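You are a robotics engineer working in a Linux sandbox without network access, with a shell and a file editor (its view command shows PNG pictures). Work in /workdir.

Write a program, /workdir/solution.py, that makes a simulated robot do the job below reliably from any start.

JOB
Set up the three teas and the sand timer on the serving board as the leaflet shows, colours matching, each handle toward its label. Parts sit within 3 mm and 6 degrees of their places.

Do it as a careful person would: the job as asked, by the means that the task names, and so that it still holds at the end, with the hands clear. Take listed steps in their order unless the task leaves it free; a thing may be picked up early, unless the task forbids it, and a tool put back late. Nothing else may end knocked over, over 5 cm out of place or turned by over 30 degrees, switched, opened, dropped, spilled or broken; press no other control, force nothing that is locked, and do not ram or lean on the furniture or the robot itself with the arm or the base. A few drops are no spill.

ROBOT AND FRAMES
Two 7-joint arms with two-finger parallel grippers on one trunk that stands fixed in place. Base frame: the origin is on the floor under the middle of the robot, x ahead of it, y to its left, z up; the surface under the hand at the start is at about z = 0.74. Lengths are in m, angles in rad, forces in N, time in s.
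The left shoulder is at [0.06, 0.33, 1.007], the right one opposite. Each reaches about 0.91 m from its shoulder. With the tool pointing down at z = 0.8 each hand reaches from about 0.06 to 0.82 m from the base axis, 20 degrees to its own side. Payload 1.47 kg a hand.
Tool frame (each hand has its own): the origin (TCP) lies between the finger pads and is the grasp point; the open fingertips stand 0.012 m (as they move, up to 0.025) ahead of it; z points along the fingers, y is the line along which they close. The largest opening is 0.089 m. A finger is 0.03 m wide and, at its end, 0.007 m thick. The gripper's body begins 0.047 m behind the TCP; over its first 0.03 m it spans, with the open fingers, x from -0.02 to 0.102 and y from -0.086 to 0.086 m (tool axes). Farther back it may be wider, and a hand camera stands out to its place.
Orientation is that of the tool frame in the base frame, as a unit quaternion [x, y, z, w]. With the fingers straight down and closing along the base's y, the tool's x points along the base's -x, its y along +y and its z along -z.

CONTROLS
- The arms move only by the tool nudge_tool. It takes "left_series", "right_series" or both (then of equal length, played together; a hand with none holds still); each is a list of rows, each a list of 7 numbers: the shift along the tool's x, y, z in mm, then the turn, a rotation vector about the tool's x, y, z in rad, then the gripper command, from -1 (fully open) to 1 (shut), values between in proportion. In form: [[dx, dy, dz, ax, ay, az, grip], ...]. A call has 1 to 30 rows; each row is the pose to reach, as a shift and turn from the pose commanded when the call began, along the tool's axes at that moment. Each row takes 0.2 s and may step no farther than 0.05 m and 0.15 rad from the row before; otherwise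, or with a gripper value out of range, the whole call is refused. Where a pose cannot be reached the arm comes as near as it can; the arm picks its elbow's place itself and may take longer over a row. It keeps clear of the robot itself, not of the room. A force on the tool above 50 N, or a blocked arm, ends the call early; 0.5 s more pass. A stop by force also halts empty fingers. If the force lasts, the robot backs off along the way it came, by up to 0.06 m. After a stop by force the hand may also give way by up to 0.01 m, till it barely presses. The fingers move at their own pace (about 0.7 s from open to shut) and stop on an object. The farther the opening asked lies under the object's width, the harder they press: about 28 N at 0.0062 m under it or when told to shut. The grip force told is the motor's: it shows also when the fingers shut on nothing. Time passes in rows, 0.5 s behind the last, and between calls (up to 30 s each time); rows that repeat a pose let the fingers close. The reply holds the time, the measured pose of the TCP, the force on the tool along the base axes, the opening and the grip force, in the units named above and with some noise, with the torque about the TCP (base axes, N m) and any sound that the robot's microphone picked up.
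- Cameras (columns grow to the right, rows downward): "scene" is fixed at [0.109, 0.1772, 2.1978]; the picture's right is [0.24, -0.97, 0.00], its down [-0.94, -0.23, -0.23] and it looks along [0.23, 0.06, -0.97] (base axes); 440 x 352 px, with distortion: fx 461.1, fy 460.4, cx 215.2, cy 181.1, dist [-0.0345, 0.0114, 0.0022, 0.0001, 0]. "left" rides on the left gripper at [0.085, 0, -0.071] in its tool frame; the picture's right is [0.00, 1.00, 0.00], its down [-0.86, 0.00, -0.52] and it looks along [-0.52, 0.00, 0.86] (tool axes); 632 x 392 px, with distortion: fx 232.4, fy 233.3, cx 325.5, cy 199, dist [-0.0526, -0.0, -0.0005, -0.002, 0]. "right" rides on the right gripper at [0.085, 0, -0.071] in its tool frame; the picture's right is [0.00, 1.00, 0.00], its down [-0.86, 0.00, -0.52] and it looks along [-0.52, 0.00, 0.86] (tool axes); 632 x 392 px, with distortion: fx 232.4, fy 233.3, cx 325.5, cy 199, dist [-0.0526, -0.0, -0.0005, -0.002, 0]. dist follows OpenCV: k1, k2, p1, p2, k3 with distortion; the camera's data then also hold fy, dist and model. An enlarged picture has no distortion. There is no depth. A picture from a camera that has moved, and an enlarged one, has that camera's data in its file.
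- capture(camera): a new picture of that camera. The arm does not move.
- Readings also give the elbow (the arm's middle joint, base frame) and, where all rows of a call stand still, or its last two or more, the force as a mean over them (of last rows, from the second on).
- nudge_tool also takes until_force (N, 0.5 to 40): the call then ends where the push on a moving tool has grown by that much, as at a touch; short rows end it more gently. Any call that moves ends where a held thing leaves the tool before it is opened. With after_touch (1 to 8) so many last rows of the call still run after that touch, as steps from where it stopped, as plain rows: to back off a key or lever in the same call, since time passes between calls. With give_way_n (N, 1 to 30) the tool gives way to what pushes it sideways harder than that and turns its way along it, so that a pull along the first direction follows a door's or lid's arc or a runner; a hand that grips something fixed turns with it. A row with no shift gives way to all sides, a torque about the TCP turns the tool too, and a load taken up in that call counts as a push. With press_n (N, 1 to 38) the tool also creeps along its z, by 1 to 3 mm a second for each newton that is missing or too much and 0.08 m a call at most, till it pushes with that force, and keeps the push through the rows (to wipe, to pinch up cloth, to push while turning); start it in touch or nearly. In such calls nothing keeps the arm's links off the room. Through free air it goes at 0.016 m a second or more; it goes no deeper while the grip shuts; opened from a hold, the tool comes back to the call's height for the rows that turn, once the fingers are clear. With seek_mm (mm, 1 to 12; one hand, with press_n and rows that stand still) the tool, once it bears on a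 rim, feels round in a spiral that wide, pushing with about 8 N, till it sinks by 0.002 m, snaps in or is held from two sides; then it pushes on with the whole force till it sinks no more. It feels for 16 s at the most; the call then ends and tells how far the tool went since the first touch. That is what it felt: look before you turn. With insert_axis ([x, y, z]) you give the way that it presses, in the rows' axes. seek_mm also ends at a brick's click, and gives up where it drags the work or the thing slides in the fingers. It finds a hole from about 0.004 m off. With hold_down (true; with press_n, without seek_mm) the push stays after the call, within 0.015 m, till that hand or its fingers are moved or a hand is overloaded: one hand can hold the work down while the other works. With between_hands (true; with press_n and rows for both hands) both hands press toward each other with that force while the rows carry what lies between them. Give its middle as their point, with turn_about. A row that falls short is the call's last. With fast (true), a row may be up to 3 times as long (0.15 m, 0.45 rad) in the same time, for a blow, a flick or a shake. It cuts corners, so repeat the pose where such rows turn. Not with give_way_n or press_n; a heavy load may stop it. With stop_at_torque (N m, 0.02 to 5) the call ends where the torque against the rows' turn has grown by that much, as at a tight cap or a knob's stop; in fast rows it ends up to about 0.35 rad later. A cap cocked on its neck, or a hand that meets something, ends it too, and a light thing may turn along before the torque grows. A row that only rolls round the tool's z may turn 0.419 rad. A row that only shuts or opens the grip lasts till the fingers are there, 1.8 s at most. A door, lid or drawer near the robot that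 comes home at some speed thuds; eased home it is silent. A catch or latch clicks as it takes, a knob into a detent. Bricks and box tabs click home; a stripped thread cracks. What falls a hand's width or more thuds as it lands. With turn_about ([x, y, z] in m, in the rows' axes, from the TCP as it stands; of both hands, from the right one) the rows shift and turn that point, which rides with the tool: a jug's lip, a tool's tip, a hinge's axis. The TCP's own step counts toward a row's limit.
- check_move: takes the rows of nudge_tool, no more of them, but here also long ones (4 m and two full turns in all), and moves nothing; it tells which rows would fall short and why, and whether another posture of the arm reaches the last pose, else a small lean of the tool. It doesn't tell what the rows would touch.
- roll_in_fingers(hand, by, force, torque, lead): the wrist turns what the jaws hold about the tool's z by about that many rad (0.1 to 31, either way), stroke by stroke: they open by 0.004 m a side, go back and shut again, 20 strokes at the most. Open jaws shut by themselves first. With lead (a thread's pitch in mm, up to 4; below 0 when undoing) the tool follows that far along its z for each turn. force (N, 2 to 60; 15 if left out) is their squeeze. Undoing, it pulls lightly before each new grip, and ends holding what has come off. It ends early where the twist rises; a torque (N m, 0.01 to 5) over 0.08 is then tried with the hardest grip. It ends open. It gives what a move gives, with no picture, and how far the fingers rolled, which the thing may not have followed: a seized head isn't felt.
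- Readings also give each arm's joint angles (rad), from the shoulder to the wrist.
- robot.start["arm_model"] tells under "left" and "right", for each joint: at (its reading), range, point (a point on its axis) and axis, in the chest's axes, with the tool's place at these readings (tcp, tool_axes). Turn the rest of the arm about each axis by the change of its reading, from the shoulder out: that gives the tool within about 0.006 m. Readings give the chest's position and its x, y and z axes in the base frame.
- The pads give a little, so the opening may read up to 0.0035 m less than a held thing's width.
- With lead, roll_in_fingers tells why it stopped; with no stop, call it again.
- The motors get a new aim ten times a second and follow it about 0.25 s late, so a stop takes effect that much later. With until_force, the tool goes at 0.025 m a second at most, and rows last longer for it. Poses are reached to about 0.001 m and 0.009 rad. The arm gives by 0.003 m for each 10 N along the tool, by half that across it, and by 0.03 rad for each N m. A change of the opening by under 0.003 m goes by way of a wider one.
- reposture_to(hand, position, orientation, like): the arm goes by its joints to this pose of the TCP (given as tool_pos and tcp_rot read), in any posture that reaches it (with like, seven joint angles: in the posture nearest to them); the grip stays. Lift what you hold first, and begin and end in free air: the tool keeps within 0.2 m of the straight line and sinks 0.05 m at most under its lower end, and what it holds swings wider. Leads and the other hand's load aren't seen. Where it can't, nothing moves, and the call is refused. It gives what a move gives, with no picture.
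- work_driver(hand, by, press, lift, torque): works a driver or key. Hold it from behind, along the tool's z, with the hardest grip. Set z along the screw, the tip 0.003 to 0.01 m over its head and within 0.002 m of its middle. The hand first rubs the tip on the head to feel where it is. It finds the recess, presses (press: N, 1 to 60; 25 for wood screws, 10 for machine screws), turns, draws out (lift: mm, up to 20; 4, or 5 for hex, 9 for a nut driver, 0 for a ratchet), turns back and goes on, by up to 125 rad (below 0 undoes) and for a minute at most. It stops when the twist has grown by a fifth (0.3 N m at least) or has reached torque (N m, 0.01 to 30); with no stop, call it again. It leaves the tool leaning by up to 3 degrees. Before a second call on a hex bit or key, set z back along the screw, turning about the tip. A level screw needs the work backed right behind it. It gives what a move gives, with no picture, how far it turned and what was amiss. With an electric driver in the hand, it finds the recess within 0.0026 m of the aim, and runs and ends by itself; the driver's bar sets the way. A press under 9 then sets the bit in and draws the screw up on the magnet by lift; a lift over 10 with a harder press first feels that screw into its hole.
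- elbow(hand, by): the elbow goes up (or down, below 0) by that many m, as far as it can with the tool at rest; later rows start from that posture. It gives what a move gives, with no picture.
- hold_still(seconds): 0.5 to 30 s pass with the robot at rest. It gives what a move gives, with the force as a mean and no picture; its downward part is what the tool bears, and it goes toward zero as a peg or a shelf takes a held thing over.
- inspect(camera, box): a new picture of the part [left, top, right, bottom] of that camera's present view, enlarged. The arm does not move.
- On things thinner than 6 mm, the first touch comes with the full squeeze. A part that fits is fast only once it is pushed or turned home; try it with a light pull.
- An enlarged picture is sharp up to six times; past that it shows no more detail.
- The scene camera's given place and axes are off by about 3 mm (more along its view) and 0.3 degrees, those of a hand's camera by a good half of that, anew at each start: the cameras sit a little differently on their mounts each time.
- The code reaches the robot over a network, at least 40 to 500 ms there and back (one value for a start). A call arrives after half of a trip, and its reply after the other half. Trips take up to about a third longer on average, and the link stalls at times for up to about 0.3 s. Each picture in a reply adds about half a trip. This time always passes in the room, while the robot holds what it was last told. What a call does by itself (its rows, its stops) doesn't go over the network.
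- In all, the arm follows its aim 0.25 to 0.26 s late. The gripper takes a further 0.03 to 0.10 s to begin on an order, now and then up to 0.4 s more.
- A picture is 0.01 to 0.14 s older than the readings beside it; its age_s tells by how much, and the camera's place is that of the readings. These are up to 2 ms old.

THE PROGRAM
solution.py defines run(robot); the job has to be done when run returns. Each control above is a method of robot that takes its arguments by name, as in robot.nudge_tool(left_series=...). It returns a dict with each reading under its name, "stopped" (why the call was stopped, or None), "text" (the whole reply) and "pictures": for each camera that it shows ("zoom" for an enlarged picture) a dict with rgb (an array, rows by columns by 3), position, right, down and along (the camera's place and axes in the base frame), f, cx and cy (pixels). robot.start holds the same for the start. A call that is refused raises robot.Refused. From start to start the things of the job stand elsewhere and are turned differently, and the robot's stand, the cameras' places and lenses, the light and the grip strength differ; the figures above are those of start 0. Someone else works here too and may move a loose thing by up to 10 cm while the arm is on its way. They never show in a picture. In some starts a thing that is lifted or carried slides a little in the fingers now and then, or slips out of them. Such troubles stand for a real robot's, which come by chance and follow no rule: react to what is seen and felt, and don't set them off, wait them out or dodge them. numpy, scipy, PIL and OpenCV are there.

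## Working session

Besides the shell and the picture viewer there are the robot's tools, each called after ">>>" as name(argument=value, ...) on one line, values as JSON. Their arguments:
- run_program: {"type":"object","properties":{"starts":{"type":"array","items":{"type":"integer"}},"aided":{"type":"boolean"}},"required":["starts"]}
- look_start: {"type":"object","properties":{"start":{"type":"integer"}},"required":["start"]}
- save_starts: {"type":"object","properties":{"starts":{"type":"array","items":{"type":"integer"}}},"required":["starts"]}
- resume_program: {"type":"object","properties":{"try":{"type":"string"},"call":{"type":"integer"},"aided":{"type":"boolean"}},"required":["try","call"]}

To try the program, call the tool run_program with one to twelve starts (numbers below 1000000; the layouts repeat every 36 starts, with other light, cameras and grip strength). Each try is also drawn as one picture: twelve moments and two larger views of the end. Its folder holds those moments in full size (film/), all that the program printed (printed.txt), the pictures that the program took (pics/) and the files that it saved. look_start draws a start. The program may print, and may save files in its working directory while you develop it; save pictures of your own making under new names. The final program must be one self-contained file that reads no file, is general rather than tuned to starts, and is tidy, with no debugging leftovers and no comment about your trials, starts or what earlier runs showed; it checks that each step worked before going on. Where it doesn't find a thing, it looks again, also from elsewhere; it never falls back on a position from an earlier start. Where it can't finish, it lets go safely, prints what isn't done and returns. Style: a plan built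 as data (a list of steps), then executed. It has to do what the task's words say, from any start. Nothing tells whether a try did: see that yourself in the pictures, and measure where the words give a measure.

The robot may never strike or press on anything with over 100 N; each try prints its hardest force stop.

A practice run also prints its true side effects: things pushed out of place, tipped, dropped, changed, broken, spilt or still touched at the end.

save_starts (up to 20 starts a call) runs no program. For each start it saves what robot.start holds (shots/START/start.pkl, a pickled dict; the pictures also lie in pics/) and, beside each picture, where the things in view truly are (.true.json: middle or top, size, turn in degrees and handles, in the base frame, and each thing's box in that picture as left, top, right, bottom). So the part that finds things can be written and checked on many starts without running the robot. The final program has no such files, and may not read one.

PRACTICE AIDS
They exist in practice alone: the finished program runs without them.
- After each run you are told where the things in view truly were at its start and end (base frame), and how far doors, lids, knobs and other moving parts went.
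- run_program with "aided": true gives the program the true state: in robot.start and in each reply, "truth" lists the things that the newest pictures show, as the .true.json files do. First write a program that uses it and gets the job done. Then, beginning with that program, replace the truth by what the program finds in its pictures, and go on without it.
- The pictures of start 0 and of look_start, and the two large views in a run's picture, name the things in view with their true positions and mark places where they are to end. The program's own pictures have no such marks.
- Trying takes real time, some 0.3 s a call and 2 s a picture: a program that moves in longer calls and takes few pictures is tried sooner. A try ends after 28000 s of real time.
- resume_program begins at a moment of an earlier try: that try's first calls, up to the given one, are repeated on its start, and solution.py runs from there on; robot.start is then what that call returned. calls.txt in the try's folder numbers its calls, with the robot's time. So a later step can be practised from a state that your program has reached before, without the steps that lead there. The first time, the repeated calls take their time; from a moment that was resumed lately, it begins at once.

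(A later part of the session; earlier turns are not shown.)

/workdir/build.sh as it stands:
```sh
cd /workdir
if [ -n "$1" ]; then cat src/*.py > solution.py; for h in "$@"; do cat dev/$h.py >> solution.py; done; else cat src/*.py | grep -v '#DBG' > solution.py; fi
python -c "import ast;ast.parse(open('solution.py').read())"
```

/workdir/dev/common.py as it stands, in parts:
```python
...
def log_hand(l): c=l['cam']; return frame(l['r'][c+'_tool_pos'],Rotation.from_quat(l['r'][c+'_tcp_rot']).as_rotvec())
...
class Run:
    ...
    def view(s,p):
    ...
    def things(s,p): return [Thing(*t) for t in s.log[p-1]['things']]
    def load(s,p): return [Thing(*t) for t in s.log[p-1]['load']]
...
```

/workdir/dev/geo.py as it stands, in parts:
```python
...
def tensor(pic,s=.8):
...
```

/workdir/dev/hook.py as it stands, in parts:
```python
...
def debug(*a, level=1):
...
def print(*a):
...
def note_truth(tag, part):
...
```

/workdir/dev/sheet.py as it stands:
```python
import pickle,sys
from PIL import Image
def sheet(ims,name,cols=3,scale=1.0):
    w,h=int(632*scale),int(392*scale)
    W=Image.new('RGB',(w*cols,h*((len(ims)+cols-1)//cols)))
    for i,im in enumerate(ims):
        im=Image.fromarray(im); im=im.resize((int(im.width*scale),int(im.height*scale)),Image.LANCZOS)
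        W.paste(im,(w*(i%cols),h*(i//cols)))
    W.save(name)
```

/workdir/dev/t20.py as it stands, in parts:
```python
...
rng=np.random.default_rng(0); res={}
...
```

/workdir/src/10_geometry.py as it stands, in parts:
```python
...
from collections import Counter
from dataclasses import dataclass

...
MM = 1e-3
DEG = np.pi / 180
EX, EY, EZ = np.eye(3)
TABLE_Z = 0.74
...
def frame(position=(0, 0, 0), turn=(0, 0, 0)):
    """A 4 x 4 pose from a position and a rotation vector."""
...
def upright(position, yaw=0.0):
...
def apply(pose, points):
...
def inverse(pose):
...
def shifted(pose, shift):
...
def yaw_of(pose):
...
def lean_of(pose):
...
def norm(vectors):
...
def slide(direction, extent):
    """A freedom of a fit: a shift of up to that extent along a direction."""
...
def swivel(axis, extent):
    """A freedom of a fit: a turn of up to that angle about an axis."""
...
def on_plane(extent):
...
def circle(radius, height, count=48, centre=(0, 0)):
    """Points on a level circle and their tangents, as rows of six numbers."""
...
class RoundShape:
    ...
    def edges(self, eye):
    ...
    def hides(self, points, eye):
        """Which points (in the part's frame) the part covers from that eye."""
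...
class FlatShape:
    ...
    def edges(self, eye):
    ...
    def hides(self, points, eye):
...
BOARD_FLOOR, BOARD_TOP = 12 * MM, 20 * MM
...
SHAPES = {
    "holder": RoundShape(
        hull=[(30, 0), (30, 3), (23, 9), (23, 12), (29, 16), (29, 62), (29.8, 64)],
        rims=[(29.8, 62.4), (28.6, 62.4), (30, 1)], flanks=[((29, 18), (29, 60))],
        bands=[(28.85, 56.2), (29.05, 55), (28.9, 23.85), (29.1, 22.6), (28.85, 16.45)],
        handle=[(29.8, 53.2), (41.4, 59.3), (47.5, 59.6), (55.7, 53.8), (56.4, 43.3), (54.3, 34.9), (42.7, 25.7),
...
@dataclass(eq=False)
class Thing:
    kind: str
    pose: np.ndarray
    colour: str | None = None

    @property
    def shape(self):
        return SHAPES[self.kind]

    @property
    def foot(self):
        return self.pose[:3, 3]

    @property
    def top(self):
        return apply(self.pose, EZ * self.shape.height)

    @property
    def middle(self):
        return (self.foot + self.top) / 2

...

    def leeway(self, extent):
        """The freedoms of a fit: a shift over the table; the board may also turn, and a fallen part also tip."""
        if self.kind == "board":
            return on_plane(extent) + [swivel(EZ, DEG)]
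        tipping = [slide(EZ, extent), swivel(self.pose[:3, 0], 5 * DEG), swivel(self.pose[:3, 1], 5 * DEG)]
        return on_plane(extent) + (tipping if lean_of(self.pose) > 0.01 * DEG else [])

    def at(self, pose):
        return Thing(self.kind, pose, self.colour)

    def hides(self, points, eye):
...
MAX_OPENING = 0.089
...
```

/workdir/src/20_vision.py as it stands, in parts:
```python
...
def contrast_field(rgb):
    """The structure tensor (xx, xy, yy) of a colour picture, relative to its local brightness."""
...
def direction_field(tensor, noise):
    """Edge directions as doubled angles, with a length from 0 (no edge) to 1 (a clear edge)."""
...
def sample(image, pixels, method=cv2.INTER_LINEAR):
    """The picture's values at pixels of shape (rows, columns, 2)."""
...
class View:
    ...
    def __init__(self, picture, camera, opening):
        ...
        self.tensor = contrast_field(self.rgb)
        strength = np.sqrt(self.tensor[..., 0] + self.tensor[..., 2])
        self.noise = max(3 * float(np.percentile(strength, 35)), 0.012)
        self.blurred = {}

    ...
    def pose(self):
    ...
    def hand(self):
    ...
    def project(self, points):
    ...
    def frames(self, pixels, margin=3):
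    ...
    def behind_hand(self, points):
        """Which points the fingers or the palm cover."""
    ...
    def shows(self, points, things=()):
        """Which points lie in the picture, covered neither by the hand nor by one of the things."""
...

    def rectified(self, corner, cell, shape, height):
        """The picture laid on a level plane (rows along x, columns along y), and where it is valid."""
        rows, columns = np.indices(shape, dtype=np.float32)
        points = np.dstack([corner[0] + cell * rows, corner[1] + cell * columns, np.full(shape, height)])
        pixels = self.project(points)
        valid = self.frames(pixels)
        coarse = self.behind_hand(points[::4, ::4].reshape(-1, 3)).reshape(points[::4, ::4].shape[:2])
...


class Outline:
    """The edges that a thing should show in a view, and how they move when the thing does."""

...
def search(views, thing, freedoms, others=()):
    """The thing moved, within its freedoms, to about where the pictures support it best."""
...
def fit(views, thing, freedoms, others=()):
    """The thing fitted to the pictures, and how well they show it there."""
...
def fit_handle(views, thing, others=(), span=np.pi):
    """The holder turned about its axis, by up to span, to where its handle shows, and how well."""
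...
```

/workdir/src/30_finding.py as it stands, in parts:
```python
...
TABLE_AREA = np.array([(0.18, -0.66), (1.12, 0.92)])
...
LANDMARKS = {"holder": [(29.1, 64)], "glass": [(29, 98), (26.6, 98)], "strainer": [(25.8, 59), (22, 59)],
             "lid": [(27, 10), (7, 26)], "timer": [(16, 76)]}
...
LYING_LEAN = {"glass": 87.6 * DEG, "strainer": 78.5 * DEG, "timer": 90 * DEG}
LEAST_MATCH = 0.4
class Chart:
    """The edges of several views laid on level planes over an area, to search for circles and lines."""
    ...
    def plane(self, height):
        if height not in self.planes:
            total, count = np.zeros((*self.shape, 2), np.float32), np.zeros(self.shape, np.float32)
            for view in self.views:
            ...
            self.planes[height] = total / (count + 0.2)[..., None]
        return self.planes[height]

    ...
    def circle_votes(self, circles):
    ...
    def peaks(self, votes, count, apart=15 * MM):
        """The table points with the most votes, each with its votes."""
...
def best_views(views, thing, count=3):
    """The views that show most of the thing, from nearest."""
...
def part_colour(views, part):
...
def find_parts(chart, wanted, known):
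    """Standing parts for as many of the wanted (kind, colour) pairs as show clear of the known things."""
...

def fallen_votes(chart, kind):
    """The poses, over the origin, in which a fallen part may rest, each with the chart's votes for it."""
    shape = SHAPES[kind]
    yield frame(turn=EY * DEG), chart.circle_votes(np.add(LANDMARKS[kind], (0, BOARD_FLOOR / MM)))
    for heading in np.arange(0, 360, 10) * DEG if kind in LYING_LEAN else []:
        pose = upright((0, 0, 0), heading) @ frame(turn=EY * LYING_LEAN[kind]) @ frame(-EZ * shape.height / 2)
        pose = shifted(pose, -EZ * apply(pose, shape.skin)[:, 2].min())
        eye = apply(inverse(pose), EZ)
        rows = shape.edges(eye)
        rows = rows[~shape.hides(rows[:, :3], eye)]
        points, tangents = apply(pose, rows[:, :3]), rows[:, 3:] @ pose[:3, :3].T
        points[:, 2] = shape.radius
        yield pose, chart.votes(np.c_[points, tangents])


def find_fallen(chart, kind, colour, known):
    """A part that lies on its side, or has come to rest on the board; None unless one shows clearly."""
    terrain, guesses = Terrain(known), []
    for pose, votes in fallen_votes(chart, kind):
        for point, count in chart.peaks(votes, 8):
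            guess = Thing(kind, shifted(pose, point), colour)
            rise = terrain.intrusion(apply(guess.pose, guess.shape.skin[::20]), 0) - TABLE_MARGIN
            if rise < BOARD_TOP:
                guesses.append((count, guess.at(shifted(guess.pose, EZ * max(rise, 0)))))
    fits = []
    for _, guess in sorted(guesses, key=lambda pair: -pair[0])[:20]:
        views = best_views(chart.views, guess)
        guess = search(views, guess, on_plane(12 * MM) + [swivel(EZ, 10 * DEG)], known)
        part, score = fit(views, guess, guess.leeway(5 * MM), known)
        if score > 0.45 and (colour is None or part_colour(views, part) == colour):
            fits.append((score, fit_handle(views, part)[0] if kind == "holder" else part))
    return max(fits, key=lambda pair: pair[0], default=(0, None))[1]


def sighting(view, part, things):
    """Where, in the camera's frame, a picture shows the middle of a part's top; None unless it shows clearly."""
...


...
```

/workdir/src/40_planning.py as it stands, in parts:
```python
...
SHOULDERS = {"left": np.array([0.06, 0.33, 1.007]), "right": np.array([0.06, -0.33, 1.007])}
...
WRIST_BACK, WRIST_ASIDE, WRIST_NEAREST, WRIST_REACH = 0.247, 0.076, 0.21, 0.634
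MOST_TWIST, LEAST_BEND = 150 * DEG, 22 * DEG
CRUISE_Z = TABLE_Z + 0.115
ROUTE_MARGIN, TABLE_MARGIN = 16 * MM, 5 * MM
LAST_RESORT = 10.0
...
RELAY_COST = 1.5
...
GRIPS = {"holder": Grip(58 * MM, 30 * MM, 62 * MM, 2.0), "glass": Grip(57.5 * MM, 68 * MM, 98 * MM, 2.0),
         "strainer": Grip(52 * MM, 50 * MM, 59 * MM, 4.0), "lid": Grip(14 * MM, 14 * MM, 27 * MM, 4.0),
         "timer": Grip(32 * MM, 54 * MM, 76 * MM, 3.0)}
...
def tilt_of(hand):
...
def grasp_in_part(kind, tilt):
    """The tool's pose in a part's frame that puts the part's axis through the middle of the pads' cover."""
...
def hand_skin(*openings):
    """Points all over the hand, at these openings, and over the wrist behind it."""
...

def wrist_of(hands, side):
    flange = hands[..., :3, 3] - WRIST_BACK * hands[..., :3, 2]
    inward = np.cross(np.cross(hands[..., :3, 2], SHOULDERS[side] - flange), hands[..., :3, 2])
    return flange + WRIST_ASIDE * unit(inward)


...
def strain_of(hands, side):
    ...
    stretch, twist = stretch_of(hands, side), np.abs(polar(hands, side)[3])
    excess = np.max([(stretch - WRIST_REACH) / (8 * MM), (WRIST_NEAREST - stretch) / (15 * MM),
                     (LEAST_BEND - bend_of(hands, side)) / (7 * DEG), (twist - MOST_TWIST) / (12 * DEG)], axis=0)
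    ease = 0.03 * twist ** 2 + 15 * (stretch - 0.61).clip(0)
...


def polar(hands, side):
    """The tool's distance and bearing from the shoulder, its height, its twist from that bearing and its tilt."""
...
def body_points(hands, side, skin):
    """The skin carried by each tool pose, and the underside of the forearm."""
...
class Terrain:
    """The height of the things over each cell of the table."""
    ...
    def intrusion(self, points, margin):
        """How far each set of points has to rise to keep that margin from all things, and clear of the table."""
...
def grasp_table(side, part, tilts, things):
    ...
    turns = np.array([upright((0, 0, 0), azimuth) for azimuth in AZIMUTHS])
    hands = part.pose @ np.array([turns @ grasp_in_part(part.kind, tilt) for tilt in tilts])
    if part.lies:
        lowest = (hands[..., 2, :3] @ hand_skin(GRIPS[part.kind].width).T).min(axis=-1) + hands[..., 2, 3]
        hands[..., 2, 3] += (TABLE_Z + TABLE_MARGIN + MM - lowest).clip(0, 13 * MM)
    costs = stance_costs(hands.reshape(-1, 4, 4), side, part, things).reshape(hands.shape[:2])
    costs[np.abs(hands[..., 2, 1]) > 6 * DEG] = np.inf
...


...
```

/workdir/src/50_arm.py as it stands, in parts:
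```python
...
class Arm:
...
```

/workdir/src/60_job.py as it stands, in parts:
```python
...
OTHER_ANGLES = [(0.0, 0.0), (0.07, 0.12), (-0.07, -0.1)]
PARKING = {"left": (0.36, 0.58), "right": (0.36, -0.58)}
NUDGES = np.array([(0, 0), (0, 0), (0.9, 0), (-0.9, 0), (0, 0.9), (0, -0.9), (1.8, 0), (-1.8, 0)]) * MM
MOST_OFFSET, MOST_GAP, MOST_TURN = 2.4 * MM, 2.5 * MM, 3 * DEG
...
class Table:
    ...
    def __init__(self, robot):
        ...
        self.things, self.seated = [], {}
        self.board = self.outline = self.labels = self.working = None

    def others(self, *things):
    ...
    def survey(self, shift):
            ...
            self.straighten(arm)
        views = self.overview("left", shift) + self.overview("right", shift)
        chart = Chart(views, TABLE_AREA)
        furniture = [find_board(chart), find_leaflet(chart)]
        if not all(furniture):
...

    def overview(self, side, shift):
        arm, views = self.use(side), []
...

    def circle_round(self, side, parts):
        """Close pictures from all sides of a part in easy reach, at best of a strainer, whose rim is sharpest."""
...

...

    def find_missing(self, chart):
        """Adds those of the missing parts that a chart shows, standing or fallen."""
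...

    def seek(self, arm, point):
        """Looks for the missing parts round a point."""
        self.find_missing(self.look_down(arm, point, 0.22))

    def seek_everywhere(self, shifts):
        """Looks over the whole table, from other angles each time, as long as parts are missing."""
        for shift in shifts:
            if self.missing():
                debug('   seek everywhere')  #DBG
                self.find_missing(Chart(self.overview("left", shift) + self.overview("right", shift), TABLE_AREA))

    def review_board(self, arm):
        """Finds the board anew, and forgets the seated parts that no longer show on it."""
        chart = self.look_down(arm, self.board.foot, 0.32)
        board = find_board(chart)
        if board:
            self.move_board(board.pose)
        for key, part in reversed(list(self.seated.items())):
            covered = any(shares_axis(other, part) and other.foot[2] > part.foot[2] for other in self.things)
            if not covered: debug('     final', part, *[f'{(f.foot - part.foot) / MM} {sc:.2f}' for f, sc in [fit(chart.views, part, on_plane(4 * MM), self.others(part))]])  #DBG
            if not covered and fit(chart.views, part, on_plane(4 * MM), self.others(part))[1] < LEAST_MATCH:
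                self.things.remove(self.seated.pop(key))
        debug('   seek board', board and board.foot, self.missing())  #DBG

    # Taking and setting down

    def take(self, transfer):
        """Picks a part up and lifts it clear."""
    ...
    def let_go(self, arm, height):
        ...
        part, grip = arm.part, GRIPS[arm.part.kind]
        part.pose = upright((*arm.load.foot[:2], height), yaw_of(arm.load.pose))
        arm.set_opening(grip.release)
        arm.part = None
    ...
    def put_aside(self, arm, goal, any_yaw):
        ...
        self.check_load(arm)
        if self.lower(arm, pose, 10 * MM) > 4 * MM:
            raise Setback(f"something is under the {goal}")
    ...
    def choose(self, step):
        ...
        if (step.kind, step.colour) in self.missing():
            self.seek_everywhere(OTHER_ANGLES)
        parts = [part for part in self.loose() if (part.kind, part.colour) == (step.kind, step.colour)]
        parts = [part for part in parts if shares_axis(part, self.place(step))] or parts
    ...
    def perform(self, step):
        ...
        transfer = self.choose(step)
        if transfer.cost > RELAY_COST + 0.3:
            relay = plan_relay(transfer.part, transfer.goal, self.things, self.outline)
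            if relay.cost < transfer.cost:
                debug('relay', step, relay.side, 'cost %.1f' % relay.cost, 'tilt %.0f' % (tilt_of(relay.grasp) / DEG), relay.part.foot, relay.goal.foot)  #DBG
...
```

View /workdir/v/a.png

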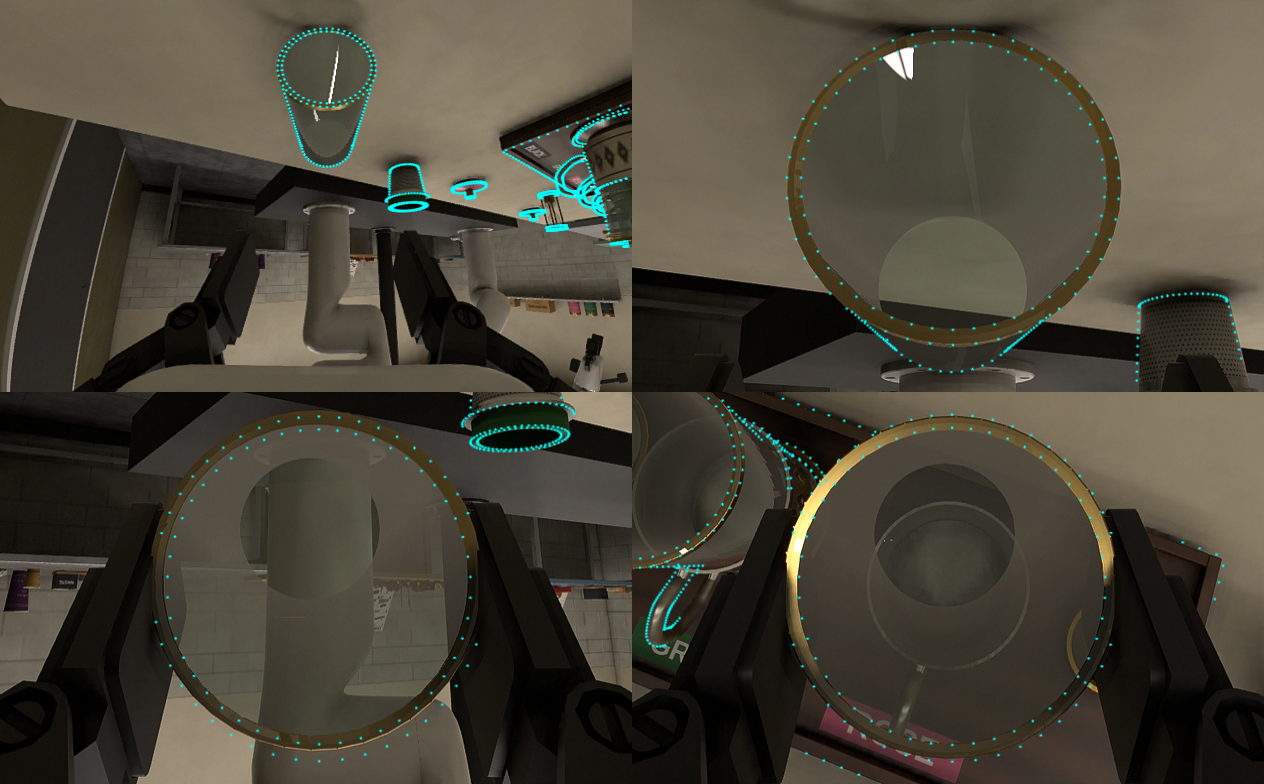

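```bash
cd /workdir/dev && export OMP_NUM_THREADS=1 && cat t20.py && cat > t23.py <<'E'
from common import *
rows=[]
for d in sorted(glob.glob('/workdir/runs/01[567]*')):
    L=pickle.load(open(d+'/log.pkl','rb'))['log']
    for l in L:
        s=l['cam']; h=log_hand(l); sg=np.sign(SHOULDERS[s][1]); w=wrist_of(h,s); fl=h[:3,3]-.247*h[:3,2]
        o='left' if s=='right' else 'right'
        rows.append((-sg*fl[1],-sg*h[1,3],fl[0],fl[2],norm(fl-l['r'][o+'_tool_pos']),norm(fl-l['r'][o+'_elbow'])))
r=np.array(rows); print(r.max(0),r.min(0)); print(r[np.argsort(-r[:,0])[:8]]); print(lookout('left',.36,.58))
E
python t23.py; grep -n SHORT ../runs/020_start43/debug.txt | head -1 | cut -c1-500; sed -n 515,522p ../runs/020_start43/calls.txt | cut -c1-300
```

```text
from common import *
rng=np.random.default_rng(0); res={}
for n in range(int(sys.argv[1]),int(sys.argv[1])+15):
    T=true_things(n); kind=['glass','strainer','timer'][n%3]; part=[t for t in T if t.kind==kind][0]; T.remove(part)
    if kind!='glass': T=[t for t in T if t.kind in('board','leaflet','lid')]
    else: T=[t for t in T if t.kind!='holder']
    board=[t for t in T if t.kind=='board'][0]; sh=SHAPES[kind]
    for k in range(2):
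        for _ in range(50):
            pose=upright((0,0,0),rng.uniform(0,6.28))@frame(turn=EY*LYING_LEAN[kind])@frame(-EZ*sh.height/2); pose=shifted(pose,-EZ*apply(pose,sh.skin)[:,2].min()+part.foot+[*rng.uniform(-.1,.1,2),0])
            if Terrain(T).intrusion(apply(pose,sh.skin),0)<5.1*MM: break
        ly=part.at(pose); goal=Thing(kind,board.pose@frame((*RINGS[3 if kind=='timer' else 1],{'glass':.028,'strainer':.081,'timer':.012}[kind])))
        out=cv2.convexHull(np.vstack([t.foot[:2] for t in true_things(n)]).astype('f4')); t0=time.time()
        d=cheapest(plan_transfer(s,ly,goal,T+[ly]) for s in SHOULDERS); r=plan_relay(ly,goal,T+[ly],out); b=cheapest([d,r])
        print(n,kind,ly.middle[:2].round(2),'head %.0f'%(np.arctan2(pose[1,2],pose[0,2])/DEG),'direct %.1f relay %.1f'%(d.cost,r.cost),b.side,'tilt %.0f'%(tilt_of(b.grasp)/DEG),'%.0fs'%(time.time()-t0))
[0.3002 0.3002 0.7463 1.3906 1.3455 1.2388] [-0.712  -0.7119  0.2132  0.9788  0.2869  0.3176]
[[0.3002 0.3002 0.2501 1.1142 0.2869 0.3443]
 [0.2658 0.2649 0.3432 1.1401 0.3179 0.3983]
 [0.2629 0.2631 0.3417 1.1244 0.3214 0.4027]
 [0.262  0.2625 0.3406 1.0499 0.3361 0.4366]
 [0.2519 0.2521 0.3472 1.1724 0.3333 0.3909]
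 [0.2511 0.2501 0.3491 1.1143 0.3361 0.4339]
 [0.2502 0.2504 0.3479 1.0789 0.3418 0.4271]
 [0.2501 0.2503 0.3494 1.1192 0.3361 0.411 ]]
[[ 0.9659  0.      0.2588  0.2963]
 [ 0.     -1.     -0.      0.58  ]
 [ 0.2588  0.     -0.9659  1.1494]
 [ 0.      0.      0.      1.    ]]
271:[c520 p106 t845] SHORT right hand would fall short: row 4, 5 (row 4: the arm would meet the other arm; short by 0.029 m and 0.017 rad; no clear posture reaches the last pose from here; it does with the tool turned by [0.14, -0.017, 0.227] rad about the base axes)
515 834.6 s check_move
516 837.5 s nudge_tool
517 837.8 s check_move
518 841.9 s nudge_tool
519 844.6 s reposture_to
520 844.8 s check_move
521 846.2 s nudge_tool
522 847.3 s nudge_tool
```

```bash
cd /workdir && cp -r src /tmp/src_ctx5 && python - <<'E'
import re
def sub(f,a,b,n=1):
    s=open(f).read(); assert s.count(a)>=1,(f,a); assert n!=1 or s.count(a)==1,(f,a,s.count(a)); open(f,'w').write(s.replace(a,b))
G,V,F,P,A,J=['src/%s.py'%n for n in '10_geometry 20_vision 30_finding 40_planning 50_arm 60_job'.split()]
sub(G,'''    def leeway(self, extent):
        """The freedoms of a fit: a shift over the table; the board may also turn, and a fallen part also tip."""
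        if self.kind == "board":
            return on_plane(extent) + [swivel(EZ, DEG)]
        tipping = [slide(EZ, extent), swivel(self.pose[:3, 0], 5 * DEG), swivel(self.pose[:3, 1], 5 * DEG)]
        return on_plane(extent) + (tipping if lean_of(self.pose) > 0.01 * DEG else [])

    def at(self, pose):
        return Thing(self.kind, pose, self.colour)
''','''    @property
    def skin(self):
        return apply(self.pose, self.shape.skin)

    def leeway(self, extent):
        """The freedoms of a fit: a shift over the table, and a turn or a tilt for the things that can show one."""
        if self.askew:
            return on_plane(extent) + [slide(EZ, extent)] + [swivel(axis, extent / 0.04) for axis in self.pose.T[:2, :3]]
        if self.lies:
            return on_plane(extent) + [swivel(EZ, extent / 0.05)]
        return on_plane(extent) + ([swivel(EZ, DEG)] if self.kind == "board" else [])

    def at(self, pose):
        return replace(self, pose=pose)
''')
sub(G,'''class Thing:
    kind: str
    pose: np.ndarray
    colour: str | None = None
''','''class Thing:
    """A thing at a pose; askew marks a part that fell onto something, and may rest at any height and tilt."""
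    kind: str
    pose: np.ndarray
    colour: str | None = None
    askew: bool = False
''')
sub(G,'from dataclasses import dataclass','from dataclasses import dataclass, replace')
sub(V,'''    def rectified(self''','''    def wipe(self, earlier, things):
        """Wipes out the edges of some things, and those that an earlier picture from the same place had too."""
        corners = circle(0.2, TABLE_Z, 4, self.eye)[:, :3]
        warp = cv2.getPerspectiveTransform(*[view.project(corners).astype(np.float32) for view in (earlier, self)])
        before = cv2.warpPerspective(earlier.strength, warp, tuple(self.size))
        for thing in things:
            columns, rows = self.project(thing.skin).clip(0, self.size - 1).astype(int).T
            before[rows, columns] = np.inf
        self.tensor[maximum_filter(before, 5) > 0.7 * self.strength] = 0
        self.blurred = {}

    def rectified(self''')
sub(V,'''        strength = np.sqrt(self.tensor[..., 0] + self.tensor[..., 2])
        self.noise = max(3 * float(np.percentile(strength, 35)), 0.012)
''','''        self.strength = np.sqrt(self.tensor[..., 0] + self.tensor[..., 2])
        self.noise = max(3 * float(np.percentile(self.strength, 35)), 0.012)
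''')
sub(V,'''        rows, columns = np.indices(shape, dtype=np.float32)
        points = np.dstack([corner[0] + cell * rows, corner[1] + cell * columns, np.full(shape, height)])
        pixels = self.project(points)
''','''        rows, columns = np.indices(shape, dtype=np.float32)
        points = np.dstack([corner[0] + cell * rows, corner[1] + cell * columns, np.full(shape, height)])
        pixels = self.project(points)
''')
E
grep -n "rectified" src/*.py; grep -n "apply([a-z.]*pose, [a-z.]*shape.skin" src/*.py
```

```text
src/20_vision.py:134:    def rectified(self, corner, cell, shape, height):
src/30_finding.py:27:                rgb, valid = view.rectified(self.corner, self.CELL, self.shape, TABLE_Z + height)
src/10_geometry.py:262:        return apply(self.pose, self.shape.skin)
src/30_finding.py:167:        pose = shifted(pose, -EZ * apply(pose, shape.skin)[:, 2].min())
src/30_finding.py:182:            rise = terrain.intrusion(apply(guess.pose, guess.shape.skin[::20]), 0) - TABLE_MARGIN
src/40_planning.py:137:            points = apply(thing.pose, thing.shape.skin)
src/40_planning.py:172:        lowest = apply(part.pose, part.shape.skin[::40])
src/40_planning.py:249:            if Terrain(others).intrusion(apply(stop.pose, stop.shape.skin[::7]) + EZ * 6 * MM, 10 * MM) > 0:
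src/60_job.py:147:        points = np.vstack([apply(thing.pose, thing.shape.skin[::50]) for thing in self.things])
src/60_job.py:263:        view = arm.look(apply(part.pose, part.shape.skin[::20]))
src/60_job.py:286:        view = arm.look(np.vstack([also, apply(arm.load.pose, arm.part.shape.skin[::20])]))
```

```bash
cd /workdir && cat > dev/ed.py <<'E'
def sub(f,a,b,n=1):
    s=open(f).read(); assert s.count(a)>=1,(f,a); assert n!=1 or s.count(a)==1,(f,a,s.count(a)); open(f,'w').write(s.replace(a,b))
def between(f,a,b,new):
    s=open(f).read(); i=s.index(a); j=s.index(b,i); open(f,'w').write(s[:i]+new+s[j:])
G,V,F,P,A,J=['/workdir/src/%s.py'%n for n in '10_geometry 20_vision 30_finding 40_planning 50_arm 60_job'.split()]
E
cd dev && python - <<'E'
from ed import *
between(V,'    def wipe(self','class Outline','''    def wipe(self, earlier, things):
        """Wipes out the edges of some things, and those that an earlier picture from the same place had too."""
        corners = circle(0.2, TABLE_Z, 4, self.eye)[:, :3]
        warp = cv2.getPerspectiveTransform(*[view.project(corners).astype(np.float32) for view in (earlier, self)])
        old = cv2.warpPerspective(earlier.strength * (earlier.strength > earlier.noise), warp, self.size)
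        for thing in things:
            columns, rows = self.project(thing.points()).clip(0, self.size - 1).astype(int).T
            old[rows, columns] = np.inf
        self.kept[maximum_filter(old, 5) > 0.7 * self.strength] = 0
        self.tensor, self.blurred = self.tensor * self.kept[..., None], {}

    def rectified(self, corner, cell, shape, height):
        """The edge directions laid on a level plane (rows along x, columns along y), and where they are valid."""
        rows, columns = np.indices(shape, dtype=np.float32)
        points = np.dstack([corner[0] + cell * rows, corner[1] + cell * columns, np.full(shape, height)])
        pixels = self.project(points).astype(np.float32)
        valid = self.frames(pixels)
        coarse = self.behind_hand(points[::4, ::4].reshape(-1, 3)).reshape(points[::4, ::4].shape[:2])
        valid &= ~np.kron(maximum_filter(coarse, 3), np.ones((4, 4), bool))[:shape[0], :shape[1]]
        rgb = cv2.remap(self.rgb, pixels, None, cv2.INTER_LINEAR, borderMode=cv2.BORDER_REPLICATE)
        return direction_field(contrast_field(rgb), self.noise) * (valid * sample(self.kept, pixels))[..., None], valid


''')
sub(V,'''        self.blurred = {}

    def directions''','''        self.kept, self.blurred = np.ones_like(self.strength), {}

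    def directions''')
between(F,'            total, count = np.zeros','        return self.planes[height]','''            laid = [view.rectified(self.corner, self.CELL, self.shape, TABLE_Z + height) for view in self.views]
            total, count = np.sum([field for field, _ in laid], axis=0), np.sum([valid for _, valid in laid], axis=0)
            self.planes[height] = total / (count + 0.2).astype(np.float32)[..., None]
''')
sub(G,'''    @property
    def skin(self):
        return apply(self.pose, self.shape.skin)
''','''    def points(self, every=1):
        """Points all over the thing, or only every so many of them."""
        return apply(self.pose, self.shape.skin[::every])
''')
sub(P,'apply(thing.pose, thing.shape.skin)','thing.points()')
sub(P,'apply(part.pose, part.shape.skin[::40])','part.points(40)')
sub(P,'apply(stop.pose, stop.shape.skin[::7])','stop.points(7)')
sub(J,'apply(thing.pose, thing.shape.skin[::50])','thing.points(50)')
sub(J,'apply(part.pose, part.shape.skin[::20])','part.points(20)')
sub(J,'apply(arm.load.pose, arm.part.shape.skin[::20])','arm.load.points(20)')
between(F,'def fallen_votes','def sighting','''def fallen_votes(chart, kind):
    """The poses, over the origin, in which a fallen part may rest, each with the chart's votes for it."""
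    shape = SHAPES[kind]
    yield frame(EZ * BOARD_FLOOR), chart.circle_votes(np.add(LANDMARKS[kind], (0, BOARD_FLOOR / MM)))
    for floor, heading in itertools.product((0, BOARD_FLOOR), np.arange(0, 360, 10) * DEG if kind in LYING_LEAN else []):
        pose = upright((0, 0, 0), heading) @ frame(turn=EY * LYING_LEAN[kind]) @ frame(-EZ * shape.height / 2)
        pose = shifted(pose, EZ * (floor - apply(pose, shape.skin)[:, 2].min()))
        eye = apply(inverse(pose), EZ)
        rows = shape.edges(eye)
        rows = rows[~shape.hides(rows[:, :3], eye)]
        points, tangents = apply(pose, rows[:, :3]), rows[:, 3:] @ pose[:3, :3].T
        points[:, 2] = floor + shape.radius
        yield pose, chart.votes(np.c_[points, tangents])


def find_fallen(chart, kind, colour, seats, known):
    """A part that lies on its side, stands on the board or fell onto one of its seats; None unless one shows."""
    terrain, guesses = Terrain(known), []
    for pose, votes in fallen_votes(chart, kind):
        for point, count in chart.peaks(votes, 3):
            guess = Thing(kind, shifted(pose, point), colour)
            guess.askew = terrain.intrusion(guess.points(20), 0) > TABLE_MARGIN + MM
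            guesses.append((count, guess))
    fits = []
    for guess in seats + [guess for _, guess in sorted(guesses, key=lambda pair: -pair[0])[:16]]:
        views = best_views(chart.views, guess)
        part, score = fit(views, search(views, guess, guess.leeway(12 * MM), known), guess.leeway(4 * MM), known)
        debug('      cand', part.middle, 'lean %.0f score %.2f' % (lean_of(part.pose) / DEG, score), part.askew, level=2)  #DBG
        if score > LEAST_MATCH and (colour is None or part_colour(views, part) == colour):
            fits.append((score, fit_handle(views, part)[0] if kind == "holder" else part))
    return max(fits, key=lambda pair: pair[0], default=(0, None))[1]


''')
# planning
sub(P,'''MOST_TWIST, LEAST_BEND''','''PARKING, HANDS_APART = {"left": (0.36, 0.58), "right": (0.36, -0.58)}, 0.26
MOST_TWIST, LEAST_BEND''')
sub(J,'''PARKING = {"left": (0.36, 0.58), "right": (0.36, -0.58)}
''','')
sub(P,'''    excess = np.max([(stretch - WRIST_REACH) / (8 * MM), (WRIST_NEAREST - stretch) / (15 * MM),
''','''    apart = norm(apply_each(hands, -WRIST_BACK * EZ)[..., :2] - np.multiply(PARKING[side], (1, -1)))
    excess = np.max([(stretch - WRIST_REACH) / (8 * MM), (WRIST_NEAREST - stretch) / (15 * MM),
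                     (HANDS_APART - apart) / (20 * MM),
'''.replace('apply_each(hands, -WRIST_BACK * EZ)','flange_of(hands)'))
sub(P,'''def wrist_of(hands, side):
    flange = hands[..., :3, 3] - WRIST_BACK * hands[..., :3, 2]
''','''def flange_of(hands):
    return hands[..., :3, 3] - WRIST_BACK * hands[..., :3, 2]


def wrist_of(hands, side):
    flange = flange_of(hands)
''')
sub(P,'''    hands = part.pose @ np.array([turns @ grasp_in_part(part.kind, tilt) for tilt in tilts])
    if part.lies:
        lowest = (hands[..., 2, :3] @ hand_skin(GRIPS[part.kind].width).T).min(axis=-1) + hands[..., 2, 3]
        hands[..., 2, 3] += (TABLE_Z + TABLE_MARGIN + MM - lowest).clip(0, 13 * MM)
''','''    hands = part.pose @ np.array([turns @ grasp_in_part(part.kind, tilt) for tilt in tilts])
    if part.lies:
        points = body_points(hands.reshape(-1, 4, 4), side, hand_skin(GRIPS[part.kind].width))
        hands[..., 2, 3] += (Terrain(things).intrusion(points, 4 * MM) + MM).clip(0, 13 * MM).reshape(hands.shape[:2])
''')
# job
sub(J,'''        self.board = self.outline = self.labels = self.working = None
''','''        self.board = self.outline = self.labels = self.working = self.first_shift = self.first_views = None
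''')
sub(J,'''        views = self.overview("left", shift) + self.overview("right", shift)
        chart = Chart(views, TABLE_AREA)
''','''        self.first_shift, self.first_views = shift, self.overview(shift)
        views, chart = self.first_views, Chart(self.first_views, TABLE_AREA)
''')
between(J,'    def overview(self','    def circle_round','''    def overview(self, shift):
        """Pictures of the whole table, from the lookouts of both arms shifted by that much."""
        views = []
        for side, lookouts in LOOKOUTS.items():
            arm = self.use(side)
            for x, y in np.add(lookouts, shift):
                self.travel(arm, lookout(side, x, y))
                views.append(arm.look(around((x + 0.14, y, TABLE_Z), 0.31)))
        return views

''')
between(J,'    def find_missing(self','    def review_board','''    def seek(self, arm, point):
        """Looks for the missing parts round a point."""
        debug('   missing', self.missing())  #DBG
        self.things += find_parts(self.look_down(arm, point, 0.22), self.missing(), self.things)

    def seek_everywhere(self, shifts):
        """Looks over the whole table, from other angles each time, as long as parts are missing."""
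        for shift in shifts:
            if self.missing():
                debug('   seek everywhere')  #DBG
                self.things += find_parts(Chart(self.overview(shift), TABLE_AREA), self.missing(), self.things)

    def seek_fallen(self, step):
        """Looks over the whole table for the step's part, which may have fallen over or onto the board."""
        views = self.overview(self.first_shift)
        self.things += find_parts(Chart(views, TABLE_AREA), self.missing(), self.things)
        if (step.kind, step.colour) in self.missing():
            for view, earlier in zip(views, self.first_views):
                view.wipe(earlier, [thing for thing in self.things if thing.kind in GRIPS])
            seats = [replace(self.place(step), askew=True)]
            debug('   seek fallen', step)  #DBG
            if part := find_fallen(Chart(views, TABLE_AREA), step.kind, step.colour, seats, self.things):
                debug('   fallen', part, part.middle, 'lean %.0f' % (lean_of(part.pose) / DEG), part.askew)  #DBG
                note_truth('fallen', part)  #DBG
                self.things.append(part)

''')
sub(J,'''            self.seek_everywhere(OTHER_ANGLES)
''','''            self.seek_fallen(step)
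        if (step.kind, step.colour) in self.missing():
            self.seek_everywhere(OTHER_ANGLES[1:])
''')
sub(J,'''        part.pose = upright((*arm.load.foot[:2], height), yaw_of(arm.load.pose))
''','''        part.pose, part.askew = upright((*arm.load.foot[:2], height), yaw_of(arm.load.pose)), False
''')
sub(J,'''        if self.lower(arm, pose, 10 * MM) > 4 * MM:''','''        if self.lower(arm, pose, 12 * MM) > 7 * MM:''')
sub(J,'''        if transfer.cost > RELAY_COST + 0.3:
            relay = plan_relay(transfer.part, transfer.goal, self.things, self.outline)
            if relay.cost < transfer.cost:''','''        if transfer.part.lies or transfer.cost > RELAY_COST + 0.3:
            relay = plan_relay(transfer.part, transfer.goal, self.things, self.outline)
            if relay.cost < transfer.cost + LAST_RESORT * transfer.part.lies:''')
E
sed -n '/def perform/,/def free_hand/p' ../src/60_job.py
```

```text
    def perform(self, step):
        """Brings the step's part to its seat, by way of a free spot on the table where that is easier."""
        transfer = self.choose(step)
        if transfer.part.lies or transfer.cost > RELAY_COST + 0.3:
            relay = plan_relay(transfer.part, transfer.goal, self.things, self.outline)
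            if relay.cost < transfer.cost + LAST_RESORT * transfer.part.lies:
                debug('relay', step, relay.side, 'cost %.1f' % relay.cost, 'tilt %.0f' % (tilt_of(relay.grasp) / DEG), relay.part.foot, relay.goal.foot)  #DBG
                self.put_aside(self.take(relay), relay.goal, step.kind != "holder")
                transfer = cheapest(plan_transfer(side, relay.part, transfer.goal, self.things) for side in self.arms)
        if not np.isfinite(transfer.cost):
            raise Setback(f"the {transfer.part} is out of reach")
        debug(step, transfer.side, 'cost %.1f' % transfer.cost, 'tilt %.0f' % (tilt_of(transfer.grasp) / DEG), transfer.part.foot)  #DBG
        self.seat(self.take(transfer), step)

    def free_hand(self, arm, attempt):
```

```bash
cd /workdir && cat > dev/inject.py <<'E'


INJ = {'todo': None}
def _slip(table, arm, mode, rng):
    start = arm.aim
    if mode == 'tip':
        a = (48 * DEG - abs(tilt_of(start))) * (-1 if polar(start, arm.side)[3] ** 2 < 2 and tilt_of(start) < .2 else np.sign(tilt_of(start) + 1e-3))
        arm.follow([start @ frame(turn=EY * a)])
        arm.follow([shifted(arm.aim, -EZ * min(.085, arm.load.foot[2] - .77))], .02, until_force=3)
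    rows = arm.series([arm.aim] * 6)
    for row in rows[arm.side + '_series']: row[6] = 1 - 2 * (arm.opening + .006) / MAX_OPENING
    arm.robot.nudge_tool(**rows)
    part, arm.part = arm.part, None; g = arm.grip; arm.grip = rows[arm.side + '_series'][0][6]
    if mode == 'tip': arm.follow([shifted(arm.aim, EZ * (start[2, 3] - arm.aim[2, 3])), start])
    arm.part = part
    debug('INJECT', mode, part); arm.set_opening(0)
_take, _seat, _exec, _perform = Table.take, Table.find_seat, execute, Table.perform
def perform(self, step):
    INJ['step'] = step; return _perform(self, step)
def _mode(table):
    if INJ['todo'] is None:
        INJ['rng'] = rng = np.random.default_rng(int(table.board.foot[0] * 1e5))
        INJ['todo'] = pick(rng)
    return INJ['todo'].get((INJ['step'].kind, INJ['step'].ring))
def _done(): del INJ['todo'][INJ['step'].kind, INJ['step'].ring]
def take(self, transfer):
    arm = _take(self, transfer); mode = _mode(self)
    if mode in ('tip', 'drop'): _done(); _slip(self, arm, mode, INJ['rng'])
    return arm
def find_seat(self, arm, step, turn):
    mode = _mode(self); rng = INJ['rng']
    if mode in ('seat', 'aside'):
        _done(); hand = self.goal(step).pose @ turn @ inverse(arm.hold)
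        aside = hand[:3, 1] * np.sign(hand[:3, 1] @ (arm.pose - hand)[:3, 3]) * (rng.uniform(.02, .07) if mode == 'aside' else .003)
        self.travel(arm, self.near_hover(arm, shifted(hand, aside)))
        _slip(self, arm, mode, rng)
    return _seat(self, arm, step, turn)
def execute(table, plan):
    failed = []
    while left := _exec(table, plan):
        failed.append(left[0]); print('GIVE UP', left[0]); plan = [s for s in left if s.ring != left[0].ring]
        if any(a.part for a in table.arms.values()): break
    return failed
Table.take, Table.find_seat, Table.perform = take, find_seat, perform
E
cat > dev/inj1.py <<'E'
ATTEMPTS = 4
def pick(rng):
    r = rng.permutation(3)
    return {('holder', int(rng.integers(3))): 'aside', ('glass', r[0]): str(rng.choice(['tip', 'aside', 'seat'])), ('strainer', r[1]): str(rng.choice(['aside', 'seat'])),
            ('lid', r[2]): str(rng.choice(['aside', 'seat'])), ('timer', 3): str(rng.choice(['tip', 'aside', 'seat']))}
E
sh build.sh hook inject inj1; cd dev; export OMP_NUM_THREADS=1; python t20.py 0 | cut -c1-100 | head -30
```

```text
0 glass [0.44 0.58] head -131 direct 11.3 relay 12.7 left tilt -45 4s
0 glass [0.55 0.76] head 6 direct inf relay inf left tilt 45 1s
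1 strainer [ 0.5  -0.17] head -142 direct 1.7 relay 3.0 right tilt -35 6s
1 strainer [ 0.52 -0.28] head -24 direct 2.5 relay 4.0 right tilt 45 3s
2 timer [ 0.26 -0.05] head -51 direct 1.2 relay 2.7 right tilt -35 4s
2 timer [ 0.43 -0.09] head 63 direct 1.5 relay 3.0 left tilt -35 4s
3 glass [0.66 0.1 ] head 108 direct inf relay inf left tilt 45 2s
3 glass [0.71 0.22] head 45 direct inf relay inf left tilt 45 1s
4 strainer [ 0.43 -0.01] head -139 direct 1.6 relay 3.1 left tilt -35 4s
4 strainer [ 0.49 -0.08] head -7 direct 2.5 relay 3.5 right tilt 45 4s
5 timer [0.45 0.02] head -112 direct 1.5 relay 2.9 right tilt -35 5s
5 timer [0.48 0.06] head -100 direct 1.5 relay 2.9 right tilt -35 5s
6 glass [0.58 0.52] head 175 direct 0.8 relay 2.3 left tilt -35 4s
6 glass [0.52 0.4 ] head 129 direct 0.9 relay 2.3 left tilt -35 4s
7 strainer [ 0.34 -0.11] head -146 direct 1.6 relay 3.1 left tilt -35 5s
7 strainer [ 0.32 -0.06] head -40 direct 1.7 relay 3.1 right tilt -35 6s
8 timer [0.83 0.08] head 30 direct inf relay inf left tilt 45 1s
8 timer [ 0.84 -0.07] head 86 direct inf relay inf left tilt 45 1s
9 glass [0.37 0.57] head 121 direct 0.9 relay 2.3 left tilt -35 4s
9 glass [0.38 0.49] head -73 direct 0.8 relay 2.3 left tilt -35 5s
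10 strainer [ 0.46 -0.16] head 146 direct 1.7 relay 3.0 right tilt -35 5s
10 strainer [ 0.48 -0.05] head -151 direct 1.6 relay 3.0 left tilt -35 4s
11 timer [ 0.64 -0.33] head 72 direct 1.6 relay 3.1 right tilt -35 4s
11 timer [ 0.57 -0.22] head 38 direct 3.5 relay 5.0 right tilt 60 3s
12 glass [0.9 0.6] head 158 direct inf relay inf left tilt 45 1s
12 glass [0.83 0.7 ] head 153 direct inf relay inf left tilt 45 1s
13 strainer [ 0.34 -0.2 ] head -19 direct 1.8 relay 3.2 right tilt -35 4s
13 strainer [ 0.35 -0.19] head 179 direct 1.5 relay 3.0 left tilt -35 4s
14 timer [ 0.39 -0.01] head -25 direct 1.3 relay 2.7 right tilt -35 4s
14 timer [ 0.56 -0.16] head -26 direct 2.6 relay 4.1 right tilt 50 3s
```

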